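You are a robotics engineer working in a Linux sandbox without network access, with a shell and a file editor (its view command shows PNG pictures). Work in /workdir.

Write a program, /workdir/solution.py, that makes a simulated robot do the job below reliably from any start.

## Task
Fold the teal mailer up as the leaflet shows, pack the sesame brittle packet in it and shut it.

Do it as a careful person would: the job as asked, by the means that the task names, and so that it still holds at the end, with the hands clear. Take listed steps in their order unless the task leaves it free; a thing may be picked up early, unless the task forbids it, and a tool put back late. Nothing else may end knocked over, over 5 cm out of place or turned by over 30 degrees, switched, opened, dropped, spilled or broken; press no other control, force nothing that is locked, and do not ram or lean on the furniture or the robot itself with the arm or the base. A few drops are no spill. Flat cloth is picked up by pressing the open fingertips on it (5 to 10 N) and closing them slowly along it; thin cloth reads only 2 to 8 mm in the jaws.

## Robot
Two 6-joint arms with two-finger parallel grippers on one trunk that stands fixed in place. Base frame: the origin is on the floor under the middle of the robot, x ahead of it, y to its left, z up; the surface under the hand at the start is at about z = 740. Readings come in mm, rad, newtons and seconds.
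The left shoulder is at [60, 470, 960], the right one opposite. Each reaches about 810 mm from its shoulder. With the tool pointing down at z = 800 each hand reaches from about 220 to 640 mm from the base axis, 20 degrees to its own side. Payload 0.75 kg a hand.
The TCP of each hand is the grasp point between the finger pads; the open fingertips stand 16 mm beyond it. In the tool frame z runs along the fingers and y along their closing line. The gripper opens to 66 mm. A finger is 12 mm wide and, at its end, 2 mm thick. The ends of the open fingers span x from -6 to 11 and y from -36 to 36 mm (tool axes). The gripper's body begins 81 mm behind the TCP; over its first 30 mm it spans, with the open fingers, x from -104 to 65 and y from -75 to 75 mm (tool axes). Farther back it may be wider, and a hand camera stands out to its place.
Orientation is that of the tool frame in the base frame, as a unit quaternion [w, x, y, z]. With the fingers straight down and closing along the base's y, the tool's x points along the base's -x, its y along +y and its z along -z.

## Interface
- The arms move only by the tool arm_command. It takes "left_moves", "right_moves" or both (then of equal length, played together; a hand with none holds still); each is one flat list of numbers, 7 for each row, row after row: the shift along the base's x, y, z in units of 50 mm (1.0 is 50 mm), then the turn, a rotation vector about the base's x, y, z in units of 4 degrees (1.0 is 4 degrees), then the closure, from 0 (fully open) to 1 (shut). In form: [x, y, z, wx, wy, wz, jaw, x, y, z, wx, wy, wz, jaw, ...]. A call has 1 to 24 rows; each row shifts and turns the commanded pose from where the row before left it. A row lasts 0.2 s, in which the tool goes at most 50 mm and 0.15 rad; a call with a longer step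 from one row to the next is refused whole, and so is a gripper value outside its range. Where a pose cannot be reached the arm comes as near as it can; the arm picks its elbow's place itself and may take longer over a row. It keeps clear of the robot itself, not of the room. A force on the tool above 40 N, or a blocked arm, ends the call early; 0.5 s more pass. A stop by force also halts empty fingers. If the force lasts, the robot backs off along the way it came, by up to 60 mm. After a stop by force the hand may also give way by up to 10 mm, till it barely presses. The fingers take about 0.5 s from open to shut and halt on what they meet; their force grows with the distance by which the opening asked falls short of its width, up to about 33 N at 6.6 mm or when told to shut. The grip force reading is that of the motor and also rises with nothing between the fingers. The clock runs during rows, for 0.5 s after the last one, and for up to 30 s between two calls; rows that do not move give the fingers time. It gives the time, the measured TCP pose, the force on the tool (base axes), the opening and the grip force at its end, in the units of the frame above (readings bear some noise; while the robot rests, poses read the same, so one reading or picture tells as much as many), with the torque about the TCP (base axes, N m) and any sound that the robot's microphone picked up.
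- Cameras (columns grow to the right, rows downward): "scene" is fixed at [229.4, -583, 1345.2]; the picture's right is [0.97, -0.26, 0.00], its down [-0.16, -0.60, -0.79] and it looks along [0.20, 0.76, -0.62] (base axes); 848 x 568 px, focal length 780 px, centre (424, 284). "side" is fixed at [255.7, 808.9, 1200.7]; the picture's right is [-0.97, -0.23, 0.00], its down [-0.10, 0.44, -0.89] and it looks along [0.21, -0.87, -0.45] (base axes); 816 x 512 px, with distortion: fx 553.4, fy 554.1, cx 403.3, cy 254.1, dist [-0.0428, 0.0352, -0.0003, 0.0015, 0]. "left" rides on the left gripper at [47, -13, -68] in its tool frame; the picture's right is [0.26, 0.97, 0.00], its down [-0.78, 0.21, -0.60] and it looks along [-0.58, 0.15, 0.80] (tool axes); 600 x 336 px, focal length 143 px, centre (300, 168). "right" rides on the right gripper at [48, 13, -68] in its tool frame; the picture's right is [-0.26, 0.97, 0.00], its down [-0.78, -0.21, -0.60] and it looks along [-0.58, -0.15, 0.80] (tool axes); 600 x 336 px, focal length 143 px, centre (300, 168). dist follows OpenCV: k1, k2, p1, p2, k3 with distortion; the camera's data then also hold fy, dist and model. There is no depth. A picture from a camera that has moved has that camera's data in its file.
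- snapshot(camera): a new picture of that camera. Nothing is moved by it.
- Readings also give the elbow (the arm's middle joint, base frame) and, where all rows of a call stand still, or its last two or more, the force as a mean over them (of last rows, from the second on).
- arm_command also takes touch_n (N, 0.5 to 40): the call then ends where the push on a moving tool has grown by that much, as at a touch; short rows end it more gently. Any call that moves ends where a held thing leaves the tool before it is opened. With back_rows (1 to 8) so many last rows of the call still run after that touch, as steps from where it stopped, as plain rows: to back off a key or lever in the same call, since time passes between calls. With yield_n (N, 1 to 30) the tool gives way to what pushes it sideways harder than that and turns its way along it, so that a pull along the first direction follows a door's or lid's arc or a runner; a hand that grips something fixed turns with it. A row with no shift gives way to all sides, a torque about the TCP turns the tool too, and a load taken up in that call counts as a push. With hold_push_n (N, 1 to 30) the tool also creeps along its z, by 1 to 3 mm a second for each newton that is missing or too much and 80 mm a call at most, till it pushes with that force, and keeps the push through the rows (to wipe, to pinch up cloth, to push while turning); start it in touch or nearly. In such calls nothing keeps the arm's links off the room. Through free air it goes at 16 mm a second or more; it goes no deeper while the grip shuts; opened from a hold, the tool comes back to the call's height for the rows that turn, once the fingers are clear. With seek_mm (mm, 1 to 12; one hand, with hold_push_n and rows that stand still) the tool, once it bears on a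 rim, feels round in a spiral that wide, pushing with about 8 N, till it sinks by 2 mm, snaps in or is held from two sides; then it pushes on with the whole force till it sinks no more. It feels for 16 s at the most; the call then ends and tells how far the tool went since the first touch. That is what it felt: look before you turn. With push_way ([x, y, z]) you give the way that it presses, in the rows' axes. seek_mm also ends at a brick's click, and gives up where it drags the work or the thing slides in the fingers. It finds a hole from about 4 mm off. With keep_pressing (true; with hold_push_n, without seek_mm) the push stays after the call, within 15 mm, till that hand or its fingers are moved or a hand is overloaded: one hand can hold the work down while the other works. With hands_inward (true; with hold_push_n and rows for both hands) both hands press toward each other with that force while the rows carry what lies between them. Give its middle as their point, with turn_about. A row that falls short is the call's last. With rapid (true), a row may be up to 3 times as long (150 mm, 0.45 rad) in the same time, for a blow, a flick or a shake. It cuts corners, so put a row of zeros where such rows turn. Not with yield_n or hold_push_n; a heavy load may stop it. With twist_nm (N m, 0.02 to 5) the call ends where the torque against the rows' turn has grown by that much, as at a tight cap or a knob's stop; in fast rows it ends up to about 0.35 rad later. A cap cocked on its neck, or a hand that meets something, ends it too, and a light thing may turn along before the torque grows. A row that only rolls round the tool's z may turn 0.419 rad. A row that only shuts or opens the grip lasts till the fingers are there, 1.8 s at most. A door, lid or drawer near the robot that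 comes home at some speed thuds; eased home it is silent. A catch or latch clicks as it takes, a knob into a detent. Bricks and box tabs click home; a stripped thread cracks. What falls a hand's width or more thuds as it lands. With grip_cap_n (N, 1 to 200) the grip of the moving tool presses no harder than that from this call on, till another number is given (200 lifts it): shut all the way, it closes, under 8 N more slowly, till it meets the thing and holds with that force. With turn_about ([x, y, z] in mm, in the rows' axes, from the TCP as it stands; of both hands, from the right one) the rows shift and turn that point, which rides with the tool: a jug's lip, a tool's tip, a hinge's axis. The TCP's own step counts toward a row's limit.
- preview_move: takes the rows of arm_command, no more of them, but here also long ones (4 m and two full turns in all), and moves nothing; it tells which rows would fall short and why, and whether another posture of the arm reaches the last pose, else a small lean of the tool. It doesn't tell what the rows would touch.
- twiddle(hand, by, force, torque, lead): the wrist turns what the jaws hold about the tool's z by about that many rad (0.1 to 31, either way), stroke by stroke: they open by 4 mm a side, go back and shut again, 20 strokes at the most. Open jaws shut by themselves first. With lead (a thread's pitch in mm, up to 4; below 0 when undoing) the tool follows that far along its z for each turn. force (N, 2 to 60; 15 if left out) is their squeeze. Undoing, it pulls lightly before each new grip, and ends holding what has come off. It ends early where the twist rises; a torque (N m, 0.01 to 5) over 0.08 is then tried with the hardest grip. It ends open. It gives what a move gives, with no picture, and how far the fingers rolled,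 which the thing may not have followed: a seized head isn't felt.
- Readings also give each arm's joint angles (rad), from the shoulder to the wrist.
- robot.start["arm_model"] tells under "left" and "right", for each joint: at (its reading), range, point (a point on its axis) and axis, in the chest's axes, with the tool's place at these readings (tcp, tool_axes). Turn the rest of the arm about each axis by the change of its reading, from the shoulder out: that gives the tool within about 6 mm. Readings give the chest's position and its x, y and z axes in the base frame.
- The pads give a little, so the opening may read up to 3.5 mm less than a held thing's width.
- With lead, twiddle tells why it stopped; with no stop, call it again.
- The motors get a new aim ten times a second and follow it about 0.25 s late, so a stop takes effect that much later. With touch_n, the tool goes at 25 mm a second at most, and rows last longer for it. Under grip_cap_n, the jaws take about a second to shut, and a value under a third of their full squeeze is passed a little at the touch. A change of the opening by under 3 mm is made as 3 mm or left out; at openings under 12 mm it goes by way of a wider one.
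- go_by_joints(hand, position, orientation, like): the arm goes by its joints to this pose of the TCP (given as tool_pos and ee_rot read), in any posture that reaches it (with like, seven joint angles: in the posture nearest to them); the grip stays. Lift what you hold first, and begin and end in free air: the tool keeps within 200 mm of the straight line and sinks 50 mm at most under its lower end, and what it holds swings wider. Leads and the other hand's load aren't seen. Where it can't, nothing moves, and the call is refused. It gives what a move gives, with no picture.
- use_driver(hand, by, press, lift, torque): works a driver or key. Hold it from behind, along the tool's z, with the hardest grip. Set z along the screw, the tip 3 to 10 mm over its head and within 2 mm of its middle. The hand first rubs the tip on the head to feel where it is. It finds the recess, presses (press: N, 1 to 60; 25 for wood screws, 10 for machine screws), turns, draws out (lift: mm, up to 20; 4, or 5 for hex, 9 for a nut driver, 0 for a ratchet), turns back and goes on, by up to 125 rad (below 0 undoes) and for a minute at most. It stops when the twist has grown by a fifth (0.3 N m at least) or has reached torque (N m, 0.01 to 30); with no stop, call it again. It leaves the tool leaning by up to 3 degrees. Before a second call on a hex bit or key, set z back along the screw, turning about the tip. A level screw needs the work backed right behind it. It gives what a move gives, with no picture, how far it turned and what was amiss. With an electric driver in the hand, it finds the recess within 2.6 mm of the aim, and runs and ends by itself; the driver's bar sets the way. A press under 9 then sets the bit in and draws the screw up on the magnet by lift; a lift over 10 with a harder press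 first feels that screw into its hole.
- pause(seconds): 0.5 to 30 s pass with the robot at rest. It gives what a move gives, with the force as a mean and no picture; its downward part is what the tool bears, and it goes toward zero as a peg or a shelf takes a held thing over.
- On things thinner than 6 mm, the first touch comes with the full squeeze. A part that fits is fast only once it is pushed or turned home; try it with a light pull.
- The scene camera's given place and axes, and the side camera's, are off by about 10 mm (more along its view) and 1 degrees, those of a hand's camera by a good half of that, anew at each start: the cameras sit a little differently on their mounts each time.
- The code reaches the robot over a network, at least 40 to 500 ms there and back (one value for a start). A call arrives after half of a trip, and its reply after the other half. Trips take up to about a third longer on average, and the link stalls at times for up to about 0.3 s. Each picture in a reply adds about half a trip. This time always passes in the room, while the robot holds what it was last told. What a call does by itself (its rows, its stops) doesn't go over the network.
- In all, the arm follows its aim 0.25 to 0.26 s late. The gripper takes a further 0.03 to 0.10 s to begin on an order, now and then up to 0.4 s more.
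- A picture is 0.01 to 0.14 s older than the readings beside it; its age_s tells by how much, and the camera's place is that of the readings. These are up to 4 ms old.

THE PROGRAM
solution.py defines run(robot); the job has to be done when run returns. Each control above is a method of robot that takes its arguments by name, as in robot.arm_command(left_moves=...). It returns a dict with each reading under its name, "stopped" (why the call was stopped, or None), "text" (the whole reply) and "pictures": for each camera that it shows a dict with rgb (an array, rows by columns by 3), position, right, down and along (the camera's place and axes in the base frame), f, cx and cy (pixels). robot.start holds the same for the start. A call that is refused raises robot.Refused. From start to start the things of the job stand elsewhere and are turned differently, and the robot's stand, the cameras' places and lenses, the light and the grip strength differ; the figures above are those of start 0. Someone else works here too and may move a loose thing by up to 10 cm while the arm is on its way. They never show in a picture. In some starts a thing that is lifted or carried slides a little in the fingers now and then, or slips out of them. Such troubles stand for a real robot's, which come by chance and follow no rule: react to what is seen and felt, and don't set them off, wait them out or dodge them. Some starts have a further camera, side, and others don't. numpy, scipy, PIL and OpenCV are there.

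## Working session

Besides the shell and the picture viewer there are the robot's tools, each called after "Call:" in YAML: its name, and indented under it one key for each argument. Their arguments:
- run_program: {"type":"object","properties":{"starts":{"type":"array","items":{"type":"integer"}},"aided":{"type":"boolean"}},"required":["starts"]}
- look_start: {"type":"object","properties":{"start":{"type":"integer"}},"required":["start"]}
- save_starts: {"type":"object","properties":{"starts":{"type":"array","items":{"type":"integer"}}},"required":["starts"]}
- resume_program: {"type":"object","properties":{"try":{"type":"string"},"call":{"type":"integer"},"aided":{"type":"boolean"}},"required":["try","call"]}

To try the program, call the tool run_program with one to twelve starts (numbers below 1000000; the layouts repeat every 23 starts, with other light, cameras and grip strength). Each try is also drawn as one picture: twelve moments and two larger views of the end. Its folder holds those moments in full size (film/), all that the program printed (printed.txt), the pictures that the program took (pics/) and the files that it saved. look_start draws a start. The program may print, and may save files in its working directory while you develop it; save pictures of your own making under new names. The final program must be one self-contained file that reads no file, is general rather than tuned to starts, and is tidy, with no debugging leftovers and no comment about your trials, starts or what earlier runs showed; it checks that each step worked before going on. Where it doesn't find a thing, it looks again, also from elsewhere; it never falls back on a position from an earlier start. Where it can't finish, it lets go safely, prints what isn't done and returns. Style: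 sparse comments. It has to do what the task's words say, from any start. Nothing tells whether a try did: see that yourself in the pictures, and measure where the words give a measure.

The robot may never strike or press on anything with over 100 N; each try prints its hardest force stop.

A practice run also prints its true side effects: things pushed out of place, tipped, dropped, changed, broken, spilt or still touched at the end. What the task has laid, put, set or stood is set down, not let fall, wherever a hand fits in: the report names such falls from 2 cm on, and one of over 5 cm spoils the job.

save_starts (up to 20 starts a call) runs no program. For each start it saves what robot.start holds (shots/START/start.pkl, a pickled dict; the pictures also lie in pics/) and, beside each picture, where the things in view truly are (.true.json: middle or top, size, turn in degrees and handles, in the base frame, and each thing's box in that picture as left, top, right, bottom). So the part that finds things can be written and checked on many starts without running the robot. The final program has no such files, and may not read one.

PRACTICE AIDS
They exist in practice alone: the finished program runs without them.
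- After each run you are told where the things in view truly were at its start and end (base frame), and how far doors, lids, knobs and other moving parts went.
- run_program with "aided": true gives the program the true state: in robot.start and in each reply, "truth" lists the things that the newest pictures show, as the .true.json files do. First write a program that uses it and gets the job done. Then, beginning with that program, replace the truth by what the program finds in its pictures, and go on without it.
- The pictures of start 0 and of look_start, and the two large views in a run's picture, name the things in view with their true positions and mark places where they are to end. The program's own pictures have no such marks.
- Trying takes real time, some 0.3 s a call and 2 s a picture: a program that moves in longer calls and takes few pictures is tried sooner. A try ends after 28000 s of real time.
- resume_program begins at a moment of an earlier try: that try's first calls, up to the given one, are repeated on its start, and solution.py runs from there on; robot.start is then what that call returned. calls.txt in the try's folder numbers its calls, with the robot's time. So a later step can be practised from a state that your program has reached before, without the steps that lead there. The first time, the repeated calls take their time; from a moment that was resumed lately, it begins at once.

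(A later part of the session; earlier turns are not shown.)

View /workdir/runs/067_start2315/film.png

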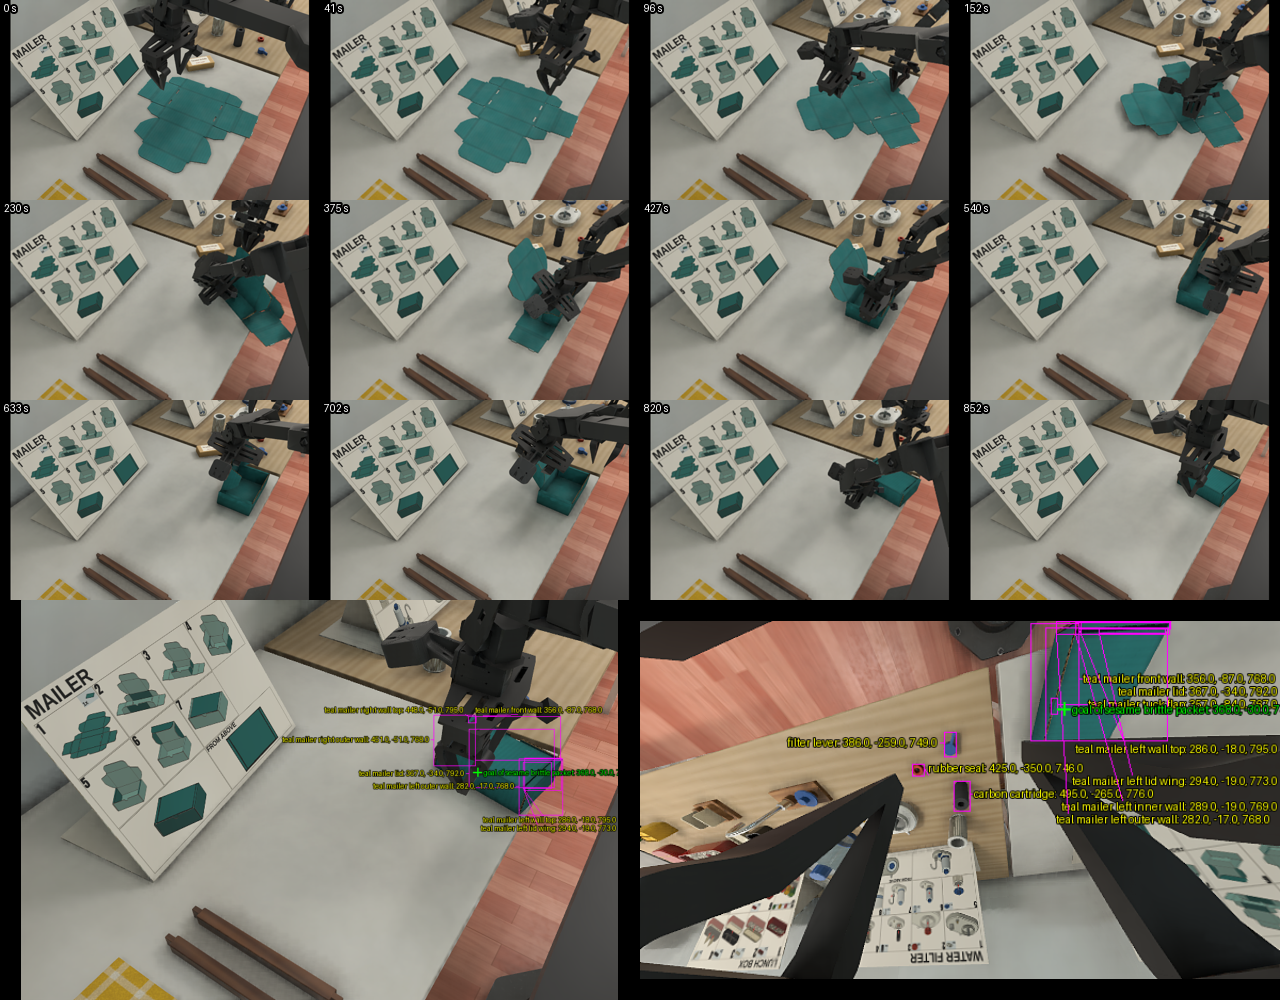

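Call:
run_program:
  starts: [69002,69003,69007,299010,299011,299012,713014,713016,713017,920018,920022,920008]

```text
start 69002: the program ran to its end; ended at 986 s after 500 calls; force stops 0; side effects: none; picture: runs/074_start69002/film.png
truly, at the start (base frame, mm): teal mailer middle [410.0, 189.0, 741.0], turned 6.0 degrees; sesame brittle packet middle [400.0, -60.0, 753.0], turned -159.0 degrees; teal mailer inside top [409.0, 193.0, 743.0], turned 6.0 degrees; teal mailer lid middle [393.0, 347.0, 741.0], turned to -0.0 degrees (shut 90.0, open 0.0); teal mailer tuck flap middle [386.0, 422.0, 741.0], turned to -0.0 degrees (shut 90.0, open 0.0); holder bar middle [435.0, 471.0, 750.0], turned -180.0 degrees; teal mailer right lid wing middle [486.0, 358.0, 741.0], turned to 0.0 degrees (shut 90.0, open 0.0); teal mailer back wall middle [401.0, 269.0, 741.0], turned to -0.0 degrees (shut 90.0, open 0.0); teal mailer left lid wing middle [300.0, 339.0, 741.0], turned to 0.0 degrees (shut 90.0, open 0.0); teal mailer right back ear middle [507.0, 278.0, 741.0], turned to 0.0 degrees (shut 90.0, open 0.0); teal mailer left front ear middle [312.0, 99.0, 741.0], turned to -0.0 degrees (shut 90.0, open 0.0); holder bar middle [435.0, 523.0, 750.0], turned -180.0 degrees; teal mailer left back ear middle [296.0, 256.0, 741.0], turned to 0.0 degrees (shut 90.0, open 0.0); teal mailer front wall middle [418.0, 109.0, 741.0], turned to 0.0 degrees (shut 90.0, open 0.0); teal mailer right outer wall middle [522.0, 200.0, 741.0], turned to -0.0 degrees (shut 90.0, open 0.0); teal mailer left wall top middle [268.0, 174.0, 741.0], turned to -0.0 degrees (shut 90.0, open 0.0)
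truly, at the end (base frame, mm): teal mailer inside top [368.0, -21.0, 743.0], turned -12.0 degrees; filter lever middle [336.0, -260.0, 749.0], turned -120.0 degrees; carbon cartridge middle [445.0, -265.0, 776.0], turned 90.0 degrees; teal mailer front wall middle [356.0, -78.0, 768.0], turned to 89.4 degrees (shut 90.0, open 0.0); teal mailer tuck flap middle [356.0, -75.0, 767.0], turned to 88.0 degrees (shut 90.0, open 0.0); rubber seal middle [375.0, -350.0, 746.0], turned 90.0 degrees; teal mailer lid middle [367.0, -24.0, 792.0], turned to 91.5 degrees (shut 90.0, open 0.0); teal mailer right wall top middle [448.0, -42.0, 795.0], turned to 81.8 degrees (shut 90.0, open 0.0); teal mailer left wall top middle [286.0, -8.0, 795.0], turned to 82.0 degrees (shut 90.0, open 0.0); teal mailer left lid wing middle [295.0, -10.0, 773.0], turned to 92.7 degrees (shut 90.0, open 0.0); teal mailer right inner wall middle [444.0, -41.0, 769.0], turned to 97.4 degrees (shut 90.0, open 0.0); pleated sleeve middle [555.0, -300.0, 782.0], turned 90.0 degrees; teal mailer right outer wall middle [451.0, -43.0, 768.0], turned to 89.5 degrees (shut 90.0, open 0.0); teal mailer left inner wall middle [290.0, -9.0, 769.0], turned to 97.2 degrees (shut 90.0, open 0.0); teal mailer left outer wall middle [283.0, -7.0, 768.0], turned to 89.5 degrees (shut 90.0, open 0.0); holder bar middle [435.0, 471.0, 750.0], turned -180.0 degrees
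truly, parts that move: teal mailer lid turns from 90 (shut) to 0 (open) degrees: -0 at the start, -75.8 to 91.5 on the way, 91.5 at the end; teal mailer tuck flap turns from 90 (shut) to 0 (open) degrees: -0 at the start, -4.3 to 122.5 on the way, 88 at the end; teal mailer right lid wing turns from 90 (shut) to 0 (open) degrees: 0 at the start, 0 to 157.4 on the way, 91.4 at the end; teal mailer back wall turns from 90 (shut) to 0 (open) degrees: -0 at the start, -0.6 to 159.3 on the way, 91 at the end; teal mailer left lid wing turns from 90 (shut) to 0 (open) degrees: 0 at the start, 0 to 159.9 on the way, 92.7 at the end; teal mailer right back ear turns from 90 (shut) to 0 (open) degrees: 0 at the start, -68.6 to 151.5 on the way, 89.5 at the end; teal mailer left front ear turns from 90 (shut) to 0 (open) degrees: -0 at the start, -11.2 to 158.2 on the way, 89.5 at the end; teal mailer left back ear turns from 90 (shut) to 0 (open) degrees: 0 at the start, -68.6 to 150.5 on the way, 89.5 at the end

start 69003: the program ran to its end; ended at 796 s after 495 calls; force stops 0; side effects: none; picture: runs/074_start69003/film.png
truly, at the start (base frame, mm): teal mailer middle [388.0, 162.0, 741.0], turned -66.0 degrees; sesame brittle packet middle [413.0, -142.0, 753.0], turned 4.0 degrees; teal mailer inside top [392.0, 164.0, 743.0], turned -66.0 degrees; teal mailer left back ear middle [418.0, 291.0, 741.0], turned to 0.0 degrees (shut 90.0, open 0.0); teal mailer left wall top middle [331.0, 293.0, 741.0], turned to 0.0 degrees (shut 90.0, open 0.0); teal mailer right front ear middle [358.0, 34.0, 741.0], turned to -0.0 degrees (shut 90.0, open 0.0); teal mailer left outer wall middle [343.0, 265.0, 741.0], turned to -0.0 degrees (shut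 90.0, open 0.0); teal mailer left inner wall middle [320.0, 320.0, 741.0], turned to 0.0 degrees (shut 90.0, open 0.0); holder bar middle [435.0, 421.0, 750.0], turned -180.0 degrees; teal mailer left lid wing middle [498.0, 312.0, 741.0], turned to 0.0 degrees (shut 90.0, open 0.0); teal mailer right inner wall middle [457.0, 5.0, 741.0], turned to 0.0 degrees (shut 90.0, open 0.0); teal mailer right wall top middle [445.0, 32.0, 741.0], turned to 0.0 degrees (shut 90.0, open 0.0); teal mailer back wall middle [462.0, 195.0, 741.0], turned to -0.0 degrees (shut 90.0, open 0.0); teal mailer right outer wall middle [433.0, 59.0, 741.0], turned to -0.0 degrees (shut 90.0, open 0.0); teal mailer left front ear middle [273.0, 228.0, 741.0], turned to -0.0 degrees (shut 90.0, open 0.0); holder bar middle [435.0, 473.0, 750.0], turned -180.0 degrees
truly, at the end (base frame, mm): teal mailer middle [367.0, -27.0, 741.0], turned -15.0 degrees; teal mailer inside top [368.0, -23.0, 743.0], turned -15.0 degrees; filter lever middle [336.0, -310.0, 749.0], turned -120.0 degrees; carbon cartridge middle [445.0, -315.0, 776.0], turned 90.0 degrees; teal mailer front wall middle [353.0, -79.0, 768.0], turned to 89.4 degrees (shut 90.0, open 0.0); teal mailer tuck flap middle [354.0, -76.0, 767.0], turned to 88.0 degrees (shut 90.0, open 0.0); teal mailer lid middle [367.0, -26.0, 792.0], turned to 91.5 degrees (shut 90.0, open 0.0); teal mailer right wall top middle [447.0, -49.0, 795.0], turned to 82.2 degrees (shut 90.0, open 0.0); teal mailer right front ear middle [439.0, -78.0, 767.0], turned to 89.5 degrees (shut 90.0, open 0.0); teal mailer left wall top middle [287.0, -5.0, 795.0], turned to 81.5 degrees (shut 90.0, open 0.0); rubber seal middle [375.0, -400.0, 746.0],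 turned 90.0 degrees; holder bar middle [435.0, 421.0, 750.0], turned -180.0 degrees; teal mailer right lid wing middle [438.0, -46.0, 773.0], turned to 92.4 degrees (shut 90.0, open 0.0); teal mailer right inner wall middle [443.0, -48.0, 769.0], turned to 96.9 degrees (shut 90.0, open 0.0); teal mailer right outer wall middle [450.0, -49.0, 768.0], turned to 89.5 degrees (shut 90.0, open 0.0); teal mailer left lid wing middle [296.0, -7.0, 773.0], turned to 91.6 degrees (shut 90.0, open 0.0)
truly, parts that move: teal mailer left back ear turns from 90 (shut) to 0 (open) degrees: 0 at the start, -70.8 to 154.7 on the way, 89.5 at the end; teal mailer left wall top turns from 90 (shut) to 0 (open) degrees: 0 at the start, -0.1 to 99.2 on the way, 81.5 at the end; teal mailer right front ear turns from 90 (shut) to 0 (open) degrees: -0 at the start, -10.9 to 157.4 on the way, 89.5 at the end; teal mailer left outer wall turns from 90 (shut) to 0 (open) degrees: -0 at the start, -0 to 90.5 on the way, 89.5 at the end; teal mailer left inner wall turns from 90 (shut) to 0 (open) degrees: 0 at the start, 0 to 103.1 on the way, 97.6 at the end; teal mailer left lid wing turns from 90 (shut) to 0 (open) degrees: 0 at the start, 0 to 158.8 on the way, 91.6 at the end; teal mailer right inner wall turns from 90 (shut) to 0 (open) degrees: 0 at the start, -0.1 to 102.1 on the way, 96.9 at the end; teal mailer right wall top turns from 90 (shut) to 0 (open) degrees: 0 at the start, 0 to 99.4 on the way, 82.2 at the end

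start 69007: the program ran to its end; ended at 952 s after 494 calls; force stops 0; side effects: none; picture: runs/074_start69007/film.png
truly, at the start (base frame, mm): teal mailer middle [390.0, 192.0, 741.0], turned -28.0 degrees; sesame brittle packet middle [411.0, -64.0, 753.0], turned 131.0 degrees; teal mailer inside top [392.0, 195.0, 743.0], turned -28.0 degrees; holder bar middle [435.0, 471.0, 750.0], turned -180.0 degrees; teal mailer left lid wing middle [381.0, 377.0, 741.0], turned to 0.0 degrees (shut 90.0, open 0.0); teal mailer tuck flap middle [499.0, 400.0, 741.0], turned to -0.0 degrees (shut 90.0, open 0.0); teal mailer lid middle [464.0, 333.0, 741.0], turned to -0.0 degrees (shut 90.0, open 0.0); holder bar middle [435.0, 523.0, 750.0], turned -180.0 degrees; teal mailer front wall middle [353.0, 121.0, 741.0], turned to 0.0 degrees (shut 90.0, open 0.0); teal mailer left back ear middle [333.0, 311.0, 741.0], turned to 0.0 degrees (shut 90.0, open 0.0); teal mailer back wall middle [427.0, 263.0, 741.0], turned to -0.0 degrees (shut 90.0, open 0.0); teal mailer left front ear middle [259.0, 171.0, 741.0], turned to -0.0 degrees (shut 90.0, open 0.0); teal mailer right front ear middle [447.0, 72.0, 741.0], turned to -0.0 degrees (shut 90.0, open 0.0); teal mailer right lid wing middle [547.0, 290.0, 741.0], turned to 0.0 degrees (shut 90.0, open 0.0); teal mailer left outer wall middle [290.0, 244.0, 741.0], turned to -0.0 degrees (shut 90.0, open 0.0); teal mailer left wall top middle [264.0, 258.0, 741.0], turned to -0.0 degrees (shut 90.0, open 0.0)
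truly, at the end (base frame, mm): teal mailer middle [367.0, -29.0, 741.0], turned -15.0 degrees; teal mailer inside top [368.0, -25.0, 743.0], turned -15.0 degrees; filter lever middle [336.0, -259.0, 749.0], turned -120.0 degrees; carbon cartridge middle [445.0, -265.0, 776.0], turned 90.0 degrees; teal mailer front wall middle [353.0, -81.0, 768.0], turned to 89.4 degrees (shut 90.0, open 0.0); teal mailer tuck flap middle [354.0, -78.0, 767.0], turned to 88.0 degrees (shut 90.0, open 0.0); rubber seal middle [375.0, -350.0, 746.0], turned 90.0 degrees; teal mailer lid middle [367.0, -28.0, 792.0], turned to 91.5 degrees (shut 90.0, open 0.0); teal mailer right wall top middle [447.0, -51.0, 795.0], turned to 82.8 degrees (shut 90.0, open 0.0); teal mailer left wall top middle [287.0, -7.0, 795.0], turned to 82.1 degrees (shut 90.0, open 0.0); teal mailer right lid wing middle [439.0, -48.0, 773.0], turned to 91.6 degrees (shut 90.0, open 0.0); teal mailer right inner wall middle [443.0, -50.0, 769.0], turned to 96.4 degrees (shut 90.0, open 0.0); teal mailer right outer wall middle [450.0, -52.0, 768.0], turned to 89.5 degrees (shut 90.0, open 0.0); teal mailer left lid wing middle [296.0, -9.0, 773.0], turned to 91.7 degrees (shut 90.0, open 0.0); pleated sleeve middle [555.0, -300.0, 782.0], turned 90.0 degrees; teal mailer left inner wall middle [291.0, -8.0, 769.0], turned to 97.1 degrees (shut 90.0, open 0.0)
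truly, parts that move: teal mailer left lid wing turns from 90 (shut) to 0 (open) degrees: 0 at the start, 0 to 157.9 on the way, 91.7 at the end; teal mailer tuck flap turns from 90 (shut) to 0 (open) degrees: -0 at the start, -4.4 to 123.1 on the way, 88 at the end; teal mailer lid turns from 90 (shut) to 0 (open) degrees: -0 at the start, -75.7 to 91.5 on the way, 91.5 at the end; teal mailer front wall turns from 90 (shut) to 0 (open) degrees: 0 at the start, 0 to 138.5 on the way, 89.4 at the end; teal mailer left back ear turns from 90 (shut) to 0 (open) degrees: 0 at the start, -72 to 154 on the way, 89.5 at the end; teal mailer back wall turns from 90 (shut) to 0 (open) degrees: -0 at the start, -0.7 to 160.4 on the way, 91 at the end; teal mailer left front ear turns from 90 (shut) to 0 (open) degrees: -0 at the start, -7.9 to 155.4 on the way, 89.5 at the end; teal mailer right front ear turns from 90 (shut) to 0 (open) degrees: -0 at the start, -7.9 to 156.3 on the way, 89.5 at the end

start 299010: the program ran to its end; ended at 894 s after 489 calls; force stops 0; side effects: none; picture: runs/074_start299010/film.png
truly, at the start (base frame, mm): teal mailer middle [290.0, 134.0, 741.0], turned -70.0 degrees; sesame brittle packet middle [488.0, -62.0, 753.0], turned -145.0 degrees; teal mailer inside top [294.0, 135.0, 743.0], turned -70.0 degrees; teal mailer right inner wall middle [349.0, -27.0, 741.0], turned to 0.0 degrees (shut 90.0, open 0.0); teal mailer right wall top middle [339.0, 0.0, 741.0], turned to 0.0 degrees (shut 90.0, open 0.0); holder bar middle [385.0, 471.0, 750.0], turned -180.0 degrees; teal mailer right outer wall middle [329.0, 28.0, 741.0], turned to -0.0 degrees (shut 90.0, open 0.0); teal mailer left lid wing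 middle [409.0, 277.0, 741.0], turned to 0.0 degrees (shut 90.0, open 0.0); teal mailer right front ear middle [252.0, 8.0, 741.0], turned to -0.0 degrees (shut 90.0, open 0.0); teal mailer right back ear middle [401.0, 61.0, 741.0], turned to 0.0 degrees (shut 90.0, open 0.0); holder bar middle [385.0, 523.0, 750.0], turned -180.0 degrees; teal mailer left back ear middle [329.0, 261.0, 741.0], turned to 0.0 degrees (shut 90.0, open 0.0); teal mailer tuck flap middle [511.0, 214.0, 741.0], turned to -0.0 degrees (shut 90.0, open 0.0); carbon cartridge middle [395.0, -265.0, 776.0], turned 90.0 degrees; teal mailer lid middle [440.0, 188.0, 741.0], turned to -0.0 degrees (shut 90.0, open 0.0); teal mailer right lid wing middle [473.0, 101.0, 741.0], turned to 0.0 degrees (shut 90.0, open 0.0)
truly, at the end (base frame, mm): teal mailer middle [369.0, -33.0, 741.0], turned -14.0 degrees; teal mailer inside top [370.0, -29.0, 743.0], turned -14.0 degrees; carbon cartridge middle [395.0, -265.0, 776.0], turned 90.0 degrees; filter lever middle [286.0, -260.0, 749.0], turned -120.0 degrees; teal mailer front wall middle [356.0, -86.0, 768.0], turned to 89.4 degrees (shut 90.0, open 0.0); teal mailer tuck flap middle [357.0, -83.0, 767.0], turned to 88.0 degrees (shut 90.0, open 0.0); rubber seal middle [325.0, -350.0, 746.0], turned 90.0 degrees; pleated sleeve middle [505.0, -300.0, 782.0], turned 90.0 degrees; teal mailer lid middle [369.0, -33.0, 792.0], turned to 91.5 degrees (shut 90.0, open 0.0); teal mailer right wall top middle [450.0, -53.0, 795.0], turned to 82.7 degrees (shut 90.0, open 0.0); teal mailer left wall top middle [289.0, -14.0, 795.0], turned to 81.4 degrees (shut 90.0, open 0.0); teal mailer right lid wing middle [441.0, -50.0, 773.0], turned to 91.8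 degrees (shut 90.0, open 0.0); teal mailer right inner wall middle [446.0, -52.0, 769.0], turned to 96.5 degrees (shut 90.0, open 0.0); teal mailer left lid wing middle [297.0, -15.0, 773.0], turned to 91.1 degrees (shut 90.0, open 0.0); teal mailer right outer wall middle [453.0, -54.0, 768.0], turned to 89.5 degrees (shut 90.0, open 0.0); teal mailer left inner wall middle [293.0, -14.0, 770.0], turned to 97.7 degrees (shut 90.0, open 0.0)
truly, parts that move: teal mailer right inner wall turns from 90 (shut) to 0 (open) degrees: 0 at the start, 0 to 107.7 on the way, 96.5 at the end; teal mailer right wall top turns from 90 (shut) to 0 (open) degrees: 0 at the start, 0 to 99.2 on the way, 82.7 at the end; teal mailer right outer wall turns from 90 (shut) to 0 (open) degrees: -0 at the start, -2.3 to 90.5 on the way, 89.5 at the end; teal mailer left lid wing turns from 90 (shut) to 0 (open) degrees: 0 at the start, 0 to 157 on the way, 91.1 at the end; teal mailer right front ear turns from 90 (shut) to 0 (open) degrees: -0 at the start, -10.2 to 155.7 on the way, 89.5 at the end; teal mailer right back ear turns from 90 (shut) to 0 (open) degrees: 0 at the start, -58.6 to 151.6 on the way, 89.5 at the end; teal mailer left back ear turns from 90 (shut) to 0 (open) degrees: 0 at the start, -58.6 to 151.7 on the way, 89.5 at the end; teal mailer tuck flap turns from 90 (shut) to 0 (open) degrees: -0 at the start, -3.9 to 121.7 on the way, 88 at the end

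start 299011: the program ran to its end; ended at 962 s after 500 calls; force stops 0; side effects: none; picture: runs/074_start299011/film.png
truly, at the start (base frame, mm): teal mailer middle [288.0, 121.0, 741.0], turned -67.0 degrees; sesame brittle packet middle [472.0, -86.0, 753.0], turned -111.0 degrees; teal mailer inside top [292.0, 122.0, 743.0], turned -67.0 degrees; teal mailer right inner wall middle [355.0, -37.0, 741.0], turned to 0.0 degrees (shut 90.0, open 0.0); teal mailer right wall top middle [344.0, -10.0, 741.0], turned to 0.0 degrees (shut 90.0, open 0.0); teal mailer right outer wall middle [332.0, 17.0, 741.0], turned to -0.0 degrees (shut 90.0, open 0.0); teal mailer right front ear middle [256.0, -8.0, 741.0], turned to -0.0 degrees (shut 90.0, open 0.0); teal mailer right back ear middle [402.0, 54.0, 741.0], turned to 0.0 degrees (shut 90.0, open 0.0); teal mailer left lid wing middle [399.0, 270.0, 741.0], turned to 0.0 degrees (shut 90.0, open 0.0); teal mailer lid middle [435.0, 183.0, 741.0], turned to -0.0 degrees (shut 90.0, open 0.0); teal mailer left back ear middle [320.0, 249.0, 741.0], turned to 0.0 degrees (shut 90.0, open 0.0); teal mailer back wall middle [362.0, 152.0, 741.0], turned to -0.0 degrees (shut 90.0, open 0.0); teal mailer tuck flap middle [504.0, 212.0, 741.0], turned to -0.0 degrees (shut 90.0, open 0.0); teal mailer right lid wing middle [472.0, 97.0, 741.0], turned to 0.0 degrees (shut 90.0, open 0.0); teal mailer front wall middle [214.0, 90.0, 741.0], turned to 0.0 degrees (shut 90.0, open 0.0); carbon cartridge middle [395.0, -315.0, 776.0], turned 90.0 degrees
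truly, at the end (base frame, mm): teal mailer middle [372.0, -31.0, 741.0], turned -16.0 degrees; teal mailer inside top [373.0, -27.0, 743.0], turned -16.0 degrees; carbon cartridge middle [395.0, -315.0, 776.0], turned 90.0 degrees; filter lever middle [286.0, -310.0, 749.0], turned -120.0 degrees; teal mailer front wall middle [357.0, -83.0, 768.0], turned to 89.4 degrees (shut 90.0, open 0.0); teal mailer lid middle [372.0, -30.0, 792.0], turned to 91.5 degrees (shut 90.0, open 0.0); teal mailer right wall top middle [451.0, -54.0, 795.0], turned to 83.1 degrees (shut 90.0, open 0.0); holder bar middle [385.0, 421.0, 750.0], turned -180.0 degrees; teal mailer left wall top middle [292.0, -8.0, 795.0], turned to 81.4 degrees (shut 90.0, open 0.0); pleated sleeve middle [505.0, -350.0, 782.0], turned 90.0 degrees; rubber seal middle [325.0, -400.0, 746.0], turned 90.0 degrees; teal mailer right inner wall middle [448.0, -53.0, 769.0], turned to 96.1 degrees (shut 90.0, open 0.0); teal mailer right outer wall middle [454.0, -55.0, 768.0], turned to 89.5 degrees (shut 90.0, open 0.0); teal mailer left lid wing middle [301.0, -10.0, 773.0], turned to 91.9 degrees (shut 90.0, open 0.0); teal mailer left inner wall middle [296.0, -9.0, 770.0], turned to 97.7 degrees (shut 90.0, open 0.0); teal mailer left outer wall middle [289.0, -7.0, 768.0], turned to 89.5 degrees (shut 90.0, open 0.0)
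truly, parts that move: teal mailer right inner wall turns from 90 (shut) to 0 (open) degrees: 0 at the start, 0 to 109.5 on the way, 96.1 at the end; teal mailer right wall top turns from 90 (shut) to 0 (open) degrees: 0 at the start, -0.3 to 99.2 on the way, 83.1 at the end; teal mailer right outer wall turns from 90 (shut) to 0 (open) degrees: -0 at the start, -3.4 to 90.5 on the way, 89.5 at the end; teal mailer right front ear turns from 90 (shut) to 0 (open) degrees: -0 at the start, -11.3 to 156.4 on the way, 89.5 at the end; teal mailer right back ear turns from 90 (shut) to 0 (open) degrees: 0 at the start, -36.6 to 152.9 on the way, 89.5 at the end; teal mailer left lid wing turns from 90 (shut) to 0 (open) degrees: 0 at the start, 0 to 159.5 on the way, 91.9 at the end; teal mailer lid turns from 90 (shut) to 0 (open) degrees: -0 at the start, -76.8 to 91.5 on the way, 91.5 at the end; teal mailer left back ear turns from 90 (shut) to 0 (open) degrees: 0 at the start, -36.6 to 153.9 on the way, 89.5 at the end

start 299012: the program ran to its end; ended at 919 s after 556 calls; force stops 0; side effects: none; picture: runs/074_start299012/film.png
truly, at the start (base frame, mm): teal mailer middle [452.0, 176.0, 741.0], turned 150.0 degrees; sesame brittle packet middle [508.0, -90.0, 753.0], turned -131.0 degrees; teal mailer inside top [450.0, 172.0, 743.0], turned 150.0 degrees; teal mailer tuck flap middle [335.0, -28.0, 741.0], turned to -0.0 degrees (shut 90.0, open 0.0); teal mailer lid middle [373.0, 37.0, 741.0], turned to -0.0 degrees (shut 90.0, open 0.0); teal mailer left lid wing middle [453.0, -10.0, 741.0], turned to 0.0 degrees (shut 90.0, open 0.0); carbon cartridge middle [445.0, -215.0, 776.0], turned 90.0 degrees; filter lever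 middle [336.0, -210.0, 749.0], turned -120.0 degrees; teal mailer right lid wing middle [291.0, 83.0, 741.0], turned to 0.0 degrees (shut 90.0, open 0.0); teal mailer back wall middle [412.0, 106.0, 741.0], turned to -0.0 degrees (shut 90.0, open 0.0); teal mailer left back ear middle [504.0, 54.0, 741.0], turned to 0.0 degrees (shut 90.0, open 0.0); teal mailer right wall top middle [328.0, 246.0, 741.0], turned to 0.0 degrees (shut 90.0, open 0.0); rubber seal middle [375.0, -300.0, 746.0], turned 90.0 degrees; teal mailer right inner wall middle [303.0, 261.0, 741.0], turned to 0.0 degrees (shut 90.0, open 0.0); teal mailer right back ear middle [320.0, 159.0, 741.0], turned to 0.0 degrees (shut 90.0, open 0.0); teal mailer right outer wall middle [354.0, 231.0, 741.0], turned to -0.0 degrees (shut 90.0, open 0.0)
truly, at the end (base frame, mm): teal mailer inside top [360.0, -10.0, 743.0], turned -14.0 degrees; filter lever middle [336.0, -210.0, 749.0], turned -120.0 degrees; carbon cartridge middle [445.0, -215.0, 776.0], turned 90.0 degrees; rubber seal middle [375.0, -300.0, 746.0], turned 90.0 degrees; teal mailer front wall middle [346.0, -66.0, 768.0], turned to 89.4 degrees (shut 90.0, open 0.0); teal mailer tuck flap middle [346.0, -63.0, 767.0], turned to 88.0 degrees (shut 90.0, open 0.0); teal mailer lid middle [359.0, -13.0, 792.0], turned to 91.5 degrees (shut 90.0, open 0.0); teal mailer right wall top middle [439.0, -33.0, 795.0], turned to 81.6 degrees (shut 90.0, open 0.0); pleated sleeve middle [555.0, -250.0, 782.0], turned 90.0 degrees; teal mailer left wall top middle [278.0, 6.0, 795.0], turned to 82.8 degrees (shut 90.0, open 0.0); teal mailer right inner wall middle [435.0, -32.0, 769.0], turned to 97.5 degrees (shut 90.0, open 0.0); teal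 mailer back wall middle [372.0, 39.0, 768.0], turned to 91.0 degrees (shut 90.0, open 0.0); teal mailer right outer wall middle [442.0, -34.0, 768.0], turned to 89.5 degrees (shut 90.0, open 0.0); teal mailer left lid wing middle [286.0, 5.0, 773.0], turned to 89.5 degrees (shut 90.0, open 0.0); teal mailer left inner wall middle [282.0, 5.0, 769.0], turned to 96.4 degrees (shut 90.0, open 0.0); teal mailer left outer wall middle [275.0, 7.0, 768.0], turned to 89.5 degrees (shut 90.0, open 0.0)
truly, parts that move: teal mailer tuck flap turns from 90 (shut) to 0 (open) degrees: -0 at the start, -4.3 to 113.2 on the way, 88 at the end; teal mailer lid turns from 90 (shut) to 0 (open) degrees: -0 at the start, -75.9 to 91.5 on the way, 91.5 at the end; teal mailer left lid wing turns from 90 (shut) to 0 (open) degrees: 0 at the start, 0 to 160.3 on the way, 89.5 at the end; teal mailer right lid wing turns from 90 (shut) to 0 (open) degrees: 0 at the start, 0 to 160.8 on the way, 93.2 at the end; teal mailer back wall turns from 90 (shut) to 0 (open) degrees: -0 at the start, -0.1 to 161 on the way, 91 at the end; teal mailer left back ear turns from 90 (shut) to 0 (open) degrees: 0 at the start, -74.1 to 153.7 on the way, 89.5 at the end; teal mailer right wall top turns from 90 (shut) to 0 (open) degrees: 0 at the start, -0.1 to 99.5 on the way, 81.6 at the end; teal mailer right inner wall turns from 90 (shut) to 0 (open) degrees: 0 at the start, 0 to 109.2 on the way, 97.5 at the end

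start 713014: the program ran to its end; ended at 856 s after 484 calls; force stops 0; side effects: none; picture: runs/074_start713014/film.png
truly, at the start (base frame, mm): teal mailer middle [375.0, 82.0, 741.0], turned -32.0 degrees; sesame brittle packet middle [337.0, -144.0, 753.0], turned 0.0 degrees; teal mailer inside top [377.0, 86.0, 743.0], turned -32.0 degrees; teal mailer right front ear middle [424.0, -41.0, 741.0], turned to -0.0 degrees (shut 90.0, open 0.0); teal mailer front wall middle [333.0, 14.0, 741.0], turned to 0.0 degrees (shut 90.0, open 0.0); teal mailer right outer wall middle [471.0, 23.0, 741.0], turned to -0.0 degrees (shut 90.0, open 0.0); teal mailer right wall top middle [496.0, 8.0, 741.0], turned to 0.0 degrees (shut 90.0, open 0.0); teal mailer left front ear middle [244.0, 71.0, 741.0], turned to -0.0 degrees (shut 90.0, open 0.0); teal mailer left outer wall middle [280.0, 141.0, 741.0], turned to -0.0 degrees (shut 90.0, open 0.0); teal mailer left back ear middle [327.0, 205.0, 741.0], turned to 0.0 degrees (shut 90.0, open 0.0); teal mailer left wall top middle [254.0, 157.0, 741.0], turned to -0.0 degrees (shut 90.0, open 0.0); teal mailer right inner wall middle [521.0, -8.0, 741.0], turned to 0.0 degrees (shut 90.0, open 0.0); teal mailer left inner wall middle [229.0, 173.0, 741.0], turned to -0.0 degrees (shut 90.0, open 0.0); teal mailer back wall middle [418.0, 151.0, 741.0], turned to -0.0 degrees (shut 90.0, open 0.0); teal mailer left lid wing middle [380.0, 268.0, 741.0], turned to 0.0 degrees (shut 90.0, open 0.0); teal mailer lid middle [459.0, 218.0, 741.0], turned to -0.0 degrees (shut 90.0, open 0.0)
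truly, at the end (base frame, mm): teal mailer middle [367.0, -26.0, 741.0], turned -15.0 degrees; teal mailer inside top [368.0, -22.0, 743.0], turned -15.0 degrees; teal mailer front wall middle [353.0, -79.0, 768.0], turned to 89.4 degrees (shut 90.0, open 0.0); teal mailer tuck flap middle [354.0, -76.0, 767.0], turned to 88.0 degrees (shut 90.0, open 0.0); filter lever middle [336.0, -360.0, 749.0], turned -120.0 degrees; carbon cartridge middle [445.0, -365.0, 776.0], turned 90.0 degrees; holder bar middle [435.0, 371.0, 750.0], turned -180.0 degrees; teal mailer lid middle [367.0, -26.0, 792.0], turned to 91.5 degrees (shut 90.0, open 0.0); teal mailer right wall top middle [447.0, -48.0, 795.0], turned to 81.5 degrees (shut 90.0, open 0.0); teal mailer left wall top middle [287.0, -5.0, 795.0], turned to 81.3 degrees (shut 90.0, open 0.0); holder bar middle [435.0, 423.0, 750.0], turned -180.0 degrees; teal mailer right inner wall middle [443.0, -47.0, 769.0], turned to 97.6 degrees (shut 90.0, open 0.0); teal mailer left lid wing middle [296.0, -7.0, 773.0], turned to 91.6 degrees (shut 90.0, open 0.0); teal mailer right outer wall middle [450.0, -48.0, 768.0], turned to 89.5 degrees (shut 90.0, open 0.0); teal mailer left inner wall middle [291.0, -6.0, 770.0], turned to 97.8 degrees (shut 90.0, open 0.0); teal mailer left outer wall middle [284.0, -4.0, 768.0], turned to 89.5 degrees (shut 90.0, open 0.0)
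truly, parts that move: teal mailer right front ear turns from 90 (shut) to 0 (open) degrees: -0 at the start, -11 to 153.9 on the way, 89.5 at the end; teal mailer front wall turns from 90 (shut) to 0 (open) degrees: 0 at the start, 0 to 140 on the way, 89.4 at the end; teal mailer right outer wall turns from 90 (shut) to 0 (open) degrees: -0 at the start, -0.2 to 90.5 on the way, 89.5 at the end; teal mailer right wall top turns from 90 (shut) to 0 (open) degrees: 0 at the start, 0 to 98.8 on the way, 81.5 at the end; teal mailer left front ear turns from 90 (shut) to 0 (open) degrees: -0 at the start, -11 to 155.6 on the way, 89.5 at the end; teal mailer left outer wall turns from 90 (shut) to 0 (open) degrees: -0 at the start, -0 to 90.5 on the way, 89.5 at the end; teal mailer left back ear turns from 90 (shut) to 0 (open) degrees: 0 at the start, -44.8 to 152.6 on the way, 89.5 at the end; teal mailer left wall top turns from 90 (shut) to 0 (open) degrees: -0 at the start, -0 to 97.9 on the way, 81.3 at the end

start 713016: the program ran to its end; ended at 847 s after 495 calls; force stops 0; side effects: none; picture: runs/074_start713016/film.png
truly, at the start (base frame, mm): teal mailer middle [353.0, 103.0, 741.0], turned -119.0 degrees; sesame brittle packet middle [472.0, -147.0, 753.0], turned 6.0 degrees; teal mailer inside top [356.0, 101.0, 743.0], turned -119.0 degrees; teal mailer right back ear middle [370.0, -28.0, 741.0], turned to 0.0 degrees (shut 90.0, open 0.0); teal mailer right inner wall middle [268.0, -47.0, 741.0], turned to 0.0 degrees (shut 90.0, open 0.0); teal mailer right wall top middle [283.0, -21.0, 741.0], turned to 0.0 degrees (shut 90.0, open 0.0); teal mailer right outer wall middle [297.0, 5.0, 741.0], turned to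 -0.0 degrees (shut 90.0, open 0.0); teal mailer right lid wing middle [446.0, -57.0, 741.0], turned to 0.0 degrees (shut 90.0, open 0.0); teal mailer right front ear middle [232.0, 50.0, 741.0], turned to -0.0 degrees (shut 90.0, open 0.0); teal mailer back wall middle [423.0, 63.0, 741.0], turned to -0.0 degrees (shut 90.0, open 0.0); teal mailer lid middle [492.0, 25.0, 741.0], turned to -0.0 degrees (shut 90.0, open 0.0); teal mailer front wall middle [283.0, 142.0, 741.0], turned to 0.0 degrees (shut 90.0, open 0.0); teal mailer tuck flap middle [557.0, -12.0, 741.0], turned to -0.0 degrees (shut 90.0, open 0.0); teal mailer left front ear middle [336.0, 234.0, 741.0], turned to -0.0 degrees (shut 90.0, open 0.0); teal mailer left outer wall middle [408.0, 201.0, 741.0], turned to -0.0 degrees (shut 90.0, open 0.0); carbon cartridge middle [395.0, -415.0, 776.0], turned 90.0 degrees
truly, at the end (base frame, mm): teal mailer middle [373.0, -31.0, 741.0], turned -16.0 degrees; teal mailer inside top [374.0, -27.0, 743.0], turned -16.0 degrees; holder bar middle [385.0, 321.0, 750.0], turned -180.0 degrees; teal mailer front wall middle [359.0, -83.0, 768.0], turned to 89.4 degrees (shut 90.0, open 0.0); teal mailer tuck flap middle [359.0, -80.0, 767.0], turned to 88.0 degrees (shut 90.0, open 0.0); holder bar middle [385.0, 373.0, 750.0], turned -180.0 degrees; teal mailer lid middle [373.0, -30.0, 792.0], turned to 91.5 degrees (shut 90.0, open 0.0); teal mailer right wall top middle [453.0, -53.0, 795.0], turned to 82.3 degrees (shut 90.0, open 0.0); teal mailer right front ear middle [444.0, -82.0, 767.0], turned to 89.5 degrees (shut 90.0, open 0.0); carbon cartridge middle [395.0, -415.0, 776.0], turned 90.0 degrees; teal mailer left wall top middle [293.0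, -9.0, 795.0], turned to 81.0 degrees (shut 90.0, open 0.0); teal mailer right lid wing middle [445.0, -50.0, 773.0], turned to 90.5 degrees (shut 90.0, open 0.0); teal mailer right inner wall middle [449.0, -52.0, 769.0], turned to 96.9 degrees (shut 90.0, open 0.0); filter lever middle [286.0, -410.0, 749.0], turned -120.0 degrees; teal mailer right outer wall middle [456.0, -54.0, 768.0], turned to 89.5 degrees (shut 90.0, open 0.0); teal mailer left lid wing middle [302.0, -10.0, 773.0], turned to 90.8 degrees (shut 90.0, open 0.0)
truly, parts that move: teal mailer right back ear turns from 90 (shut) to 0 (open) degrees: 0 at the start, -71.3 to 149.2 on the way, 89.5 at the end; teal mailer right inner wall turns from 90 (shut) to 0 (open) degrees: 0 at the start, 0 to 109.4 on the way, 96.9 at the end; teal mailer right wall top turns from 90 (shut) to 0 (open) degrees: 0 at the start, -0.2 to 99.4 on the way, 82.3 at the end; teal mailer right outer wall turns from 90 (shut) to 0 (open) degrees: -0 at the start, -3.1 to 90.5 on the way, 89.5 at the end; teal mailer right lid wing turns from 90 (shut) to 0 (open) degrees: 0 at the start, 0 to 156.3 on the way, 90.5 at the end; teal mailer right front ear turns from 90 (shut) to 0 (open) degrees: -0 at the start, -10 to 153 on the way, 89.5 at the end; teal mailer back wall turns from 90 (shut) to 0 (open) degrees: -0 at the start, -0.5 to 160.1 on the way, 91 at the end; teal mailer lid turns from 90 (shut) to 0 (open) degrees: -0 at the start, -74.7 to 91.5 on the way, 91.5 at the end

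start 713017: the program ran to its end; ended at 893 s after 526 calls; force stops 0; side effects: none; picture: runs/074_start713017/film.png
truly, at the start (base frame, mm): teal mailer middle [438.0, 32.0, 741.0], turned 61.0 degrees; sesame brittle packet middle [379.0, -226.0, 753.0], turned -136.0 degrees; teal mailer inside top [435.0, 33.0, 743.0], turned 61.0 degrees; teal mailer left inner wall middle [356.0, -119.0, 741.0], turned to 0.0 degrees (shut 90.0, open 0.0); carbon cartridge middle [395.0, -365.0, 776.0], turned 90.0 degrees; teal mailer left wall top middle [370.0, -93.0, 741.0], turned to 0.0 degrees (shut 90.0, open 0.0); teal mailer lid middle [298.0, 108.0, 741.0], turned to -0.0 degrees (shut 90.0, open 0.0); teal mailer left outer wall middle [384.0, -67.0, 741.0], turned to -0.0 degrees (shut 90.0, open 0.0); teal mailer back wall middle [368.0, 70.0, 741.0], turned to -0.0 degrees (shut 90.0, open 0.0); teal mailer left front ear middle [457.0, -99.0, 741.0], turned to -0.0 degrees (shut 90.0, open 0.0); filter lever middle [286.0, -360.0, 749.0], turned -120.0 degrees; teal mailer right lid wing middle [343.0, 191.0, 741.0], turned to 0.0 degrees (shut 90.0, open 0.0); teal mailer right back ear middle [420.0, 162.0, 741.0], turned to 0.0 degrees (shut 90.0, open 0.0); teal mailer tuck flap middle [233.0, 144.0, 741.0], turned to -0.0 degrees (shut 90.0, open 0.0); teal mailer left lid wing middle [253.0, 26.0, 741.0], turned to 0.0 degrees (shut 90.0, open 0.0); teal mailer left back ear middle [318.0, -23.0, 741.0], turned to 0.0 degrees (shut 90.0, open 0.0)
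truly, at the end (base frame, mm): teal mailer middle [367.0, -35.0, 741.0], turned -14.0 degrees; teal mailer inside top [368.0, -32.0, 743.0], turned -14.0 degrees; carbon cartridge middle [395.0, -365.0, 776.0], turned 90.0 degrees; teal mailer front wall middle [354.0, -88.0, 768.0], turned to 89.4 degrees (shut 90.0, open 0.0); teal mailer tuck flap middle [355.0, -85.0, 767.0], turned to 88.0 degrees (shut 90.0, open 0.0); holder bar middle [385.0, 371.0, 750.0], turned -180.0 degrees; filter lever middle [286.0, -360.0, 749.0], turned -120.0 degrees; teal mailer lid middle [367.0, -35.0, 792.0], turned to 91.5 degrees (shut 90.0, open 0.0); teal mailer right wall top middle [447.0, -55.0, 795.0], turned to 82.3 degrees (shut 90.0, open 0.0); teal mailer left wall top middle [286.0, -16.0, 795.0], turned to 82.2 degrees (shut 90.0, open 0.0); holder bar middle [385.0, 423.0, 750.0], turned -180.0 degrees; teal mailer right inner wall middle [443.0, -54.0, 769.0], turned to 96.8 degrees (shut 90.0, open 0.0); teal mailer left lid wing middle [295.0, -18.0, 773.0], turned to 91.1 degrees (shut 90.0, open 0.0); teal mailer right outer wall middle [450.0, -56.0, 768.0], turned to 89.5 degrees (shut 90.0, open 0.0); teal mailer left inner wall middle [290.0, -17.0, 769.0], turned to 97.0 degrees (shut 90.0, open 0.0); teal mailer left outer wall middle [283.0, -15.0, 768.0], turned to 89.5 degrees (shut 90.0, open 0.0)
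truly, parts that move: teal mailer left inner wall turns from 90 (shut) to 0 (open) degrees: 0 at the start, 0 to 108.2 on the way, 97 at the end; teal mailer left wall top turns from 90 (shut) to 0 (open) degrees: 0 at the start, 0 to 99.3 on the way, 82.2 at the end; teal mailer lid turns from 90 (shut) to 0 (open) degrees: -0 at the start, -75.1 to 91.5 on the way, 91.5 at the end; teal mailer left outer wall turns from 90 (shut) to 0 (open) degrees: -0 at the start, -0 to 90.5 on the way, 89.5 at the end; teal mailer back wall turns from 90 (shut) to 0 (open) degrees: -0 at the start, -0.5 to 159.3 on the way, 91 at the end; teal mailer left front ear turns from 90 (shut) to 0 (open) degrees: -0 at the start, -11.5 to 154.1 on the way, 89.5 at the end; teal mailer right lid wing turns from 90 (shut) to 0 (open) degrees: 0 at the start, 0 to 158.1 on the way, 91.6 at the end; teal mailer right back ear turns from 90 (shut) to 0 (open) degrees: 0 at the start, -68.7 to 150.6 on the way, 89.5 at the end

start 920018: the program ran to its end; ended at 940 s after 516 calls; force stops 0; side effects: none; picture: runs/074_start920018/film.png
truly, at the start (base frame, mm): teal mailer middle [378.0, 64.0, 741.0], turned -78.0 degrees; sesame brittle packet middle [529.0, -168.0, 753.0], turned 61.0 degrees; teal mailer inside top [382.0, 65.0, 743.0], turned -78.0 degrees; teal mailer right front ear middle [323.0, -56.0, 741.0], turned to -0.0 degrees (shut 90.0, open 0.0); teal mailer right inner wall middle [414.0, -104.0, 741.0], turned to 0.0 degrees (shut 90.0, open 0.0); teal mailer right wall top middle [408.0, -75.0, 741.0], turned to 0.0 degrees (shut 90.0, open 0.0); teal mailer right outer wall middle [402.0, -46.0, 741.0], turned to -0.0 degrees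 (shut 90.0, open 0.0); teal mailer front wall middle [299.0, 47.0, 741.0], turned to -0.0 degrees (shut 90.0, open 0.0); teal mailer right back ear middle [478.0, -23.0, 741.0], turned to 0.0 degrees (shut 90.0, open 0.0); teal mailer left outer wall middle [354.0, 174.0, 741.0], turned to -0.0 degrees (shut 90.0, open 0.0); teal mailer left front ear middle [278.0, 151.0, 741.0], turned to -0.0 degrees (shut 90.0, open 0.0); teal mailer left wall top middle [347.0, 203.0, 741.0], turned to 0.0 degrees (shut 90.0, open 0.0); teal mailer left inner wall middle [341.0, 232.0, 741.0], turned to 0.0 degrees (shut 90.0, open 0.0); teal mailer left back ear middle [433.0, 184.0, 741.0], turned to 0.0 degrees (shut 90.0, open 0.0); teal mailer back wall middle [457.0, 81.0, 741.0], turned to -0.0 degrees (shut 90.0, open 0.0); filter lever middle [386.0, -360.0, 749.0], turned -120.0 degrees
truly, at the end (base frame, mm): teal mailer middle [372.0, -31.0, 741.0], turned -16.0 degrees; teal mailer inside top [373.0, -27.0, 743.0], turned -16.0 degrees; teal mailer front wall middle [357.0, -83.0, 768.0], turned to 89.4 degrees (shut 90.0, open 0.0); teal mailer tuck flap middle [358.0, -80.0, 767.0], turned to 88.0 degrees (shut 90.0, open 0.0); filter lever middle [386.0, -360.0, 749.0], turned -120.0 degrees; teal mailer lid middle [372.0, -31.0, 792.0], turned to 91.5 degrees (shut 90.0, open 0.0); teal mailer right wall top middle [451.0, -54.0, 795.0], turned to 82.1 degrees (shut 90.0, open 0.0); teal mailer right front ear middle [443.0, -83.0, 767.0], turned to 89.5 degrees (shut 90.0, open 0.0); teal mailer left wall top middle [292.0, -9.0, 795.0], turned to 82.0 degrees (shut 90.0, open 0.0); carbon cartridge middle [495.0, -365.0, 776.0], turned 90.0 degrees; teal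 mailer right lid wing middle [442.0, -51.0, 773.0], turned to 94.1 degrees (shut 90.0, open 0.0); holder bar middle [485.0, 371.0, 750.0], turned -180.0 degrees; teal mailer right inner wall middle [448.0, -53.0, 769.0], turned to 97.0 degrees (shut 90.0, open 0.0); teal mailer right outer wall middle [455.0, -55.0, 768.0], turned to 89.5 degrees (shut 90.0, open 0.0); teal mailer left lid wing middle [301.0, -10.0, 773.0], turned to 91.3 degrees (shut 90.0, open 0.0); teal mailer left inner wall middle [296.0, -10.0, 769.0], turned to 97.1 degrees (shut 90.0, open 0.0)
truly, parts that move: teal mailer right front ear turns from 90 (shut) to 0 (open) degrees: -0 at the start, -9.3 to 153.4 on the way, 89.5 at the end; teal mailer right inner wall turns from 90 (shut) to 0 (open) degrees: 0 at the start, 0 to 109.4 on the way, 97 at the end; teal mailer right wall top turns from 90 (shut) to 0 (open) degrees: 0 at the start, 0 to 99.4 on the way, 82.1 at the end; teal mailer right outer wall turns from 90 (shut) to 0 (open) degrees: -0 at the start, -0.3 to 90.5 on the way, 89.5 at the end; teal mailer front wall turns from 90 (shut) to 0 (open) degrees: -0 at the start, -0 to 139.1 on the way, 89.4 at the end; teal mailer right back ear turns from 90 (shut) to 0 (open) degrees: 0 at the start, -73.4 to 151.2 on the way, 89.5 at the end; teal mailer left outer wall turns from 90 (shut) to 0 (open) degrees: -0 at the start, -0 to 90.5 on the way, 89.5 at the end; teal mailer left front ear turns from 90 (shut) to 0 (open) degrees: -0 at the start, -9.3 to 149.8 on the way, 89.5 at the end

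start 920022: the program ran to its end; ended at 859 s after 512 calls; force stops 0; side effects: none; picture: runs/074_start920022/film.png
truly, at the start (base frame, mm): teal mailer middle [309.0, 197.0, 741.0], turned -66.0 degrees; sesame brittle packet middle [512.0, 37.0, 753.0], turned 0.0 degrees; teal mailer inside top [313.0, 198.0, 743.0], turned -66.0 degrees; cartridge stopper middle [325.0, -585.0, 771.0], turned 90.0 degrees; spout stand middle [325.0, -625.0, 753.0], turned -90.0 degrees; water filter base middle [454.0, -440.0, 769.0], turned -90.0 degrees; teal mailer left back ear middle [338.0, 326.0, 741.0], turned to 0.0 degrees (shut 90.0, open 0.0); teal mailer left wall top middle [251.0, 327.0, 741.0], turned to 0.0 degrees (shut 90.0, open 0.0); teal mailer left lid wing middle [417.0, 348.0, 741.0], turned to 0.0 degrees (shut 90.0, open 0.0); teal mailer left inner wall middle [239.0, 353.0, 741.0], turned to 0.0 degrees (shut 90.0, open 0.0); teal mailer left outer wall middle [263.0, 299.0, 741.0], turned to -0.0 degrees (shut 90.0, open 0.0); teal mailer back wall middle [382.0, 230.0, 741.0], turned to -0.0 degrees (shut 90.0, open 0.0); holder bar middle [385.0, 521.0, 750.0], turned -180.0 degrees; teal mailer lid middle [454.0, 262.0, 741.0], turned to -0.0 degrees (shut 90.0, open 0.0); teal mailer left front ear middle [193.0, 261.0, 741.0], turned to -0.0 degrees (shut 90.0, open 0.0); upper tier middle [475.0, -850.0, 756.0], turned -180.0 degrees
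truly, at the end (base frame, mm): teal mailer middle [361.0, -6.0, 741.0], turned -14.0 degrees; teal mailer inside top [362.0, -2.0, 743.0], turned -14.0 degrees; carbon cartridge middle [395.0, -215.0, 776.0], turned 90.0 degrees; filter lever middle [286.0, -210.0, 749.0], turned -120.0 degrees; rubber seal middle [325.0, -300.0, 746.0], turned 90.0 degrees; pleated sleeve middle [505.0, -250.0, 782.0], turned 90.0 degrees; teal mailer front wall middle [347.0, -58.0, 768.0], turned to 89.4 degrees (shut 90.0, open 0.0); teal mailer tuck flap middle [348.0, -55.0, 767.0], turned to 88.0 degrees (shut 90.0, open 0.0); teal mailer lid middle [361.0, -5.0, 792.0], turned to 91.5 degrees (shut 90.0, open 0.0); teal mailer right wall top middle [441.0, -26.0, 795.0], turned to 82.1 degrees (shut 90.0, open 0.0); teal mailer left wall top middle [280.0, 14.0, 795.0], turned to 82.1 degrees (shut 90.0, open 0.0); teal mailer right inner wall middle [437.0, -25.0, 769.0], turned to 97.0 degrees (shut 90.0, open 0.0); teal mailer right outer wall middle [444.0, -27.0, 768.0], turned to 89.5 degrees (shut 90.0, open 0.0); teal mailer back wall middle [374.0, 46.0, 768.0], turned to 91.0 degrees (shut 90.0, open 0.0); teal mailer left lid wing middle [289.0, 13.0, 773.0], turned to 91.8 degrees (shut 90.0, open 0.0); teal mailer left inner wall middle [284.0, 13.0, 769.0], turned to 97.0 degrees (shut 90.0, open 0.0)
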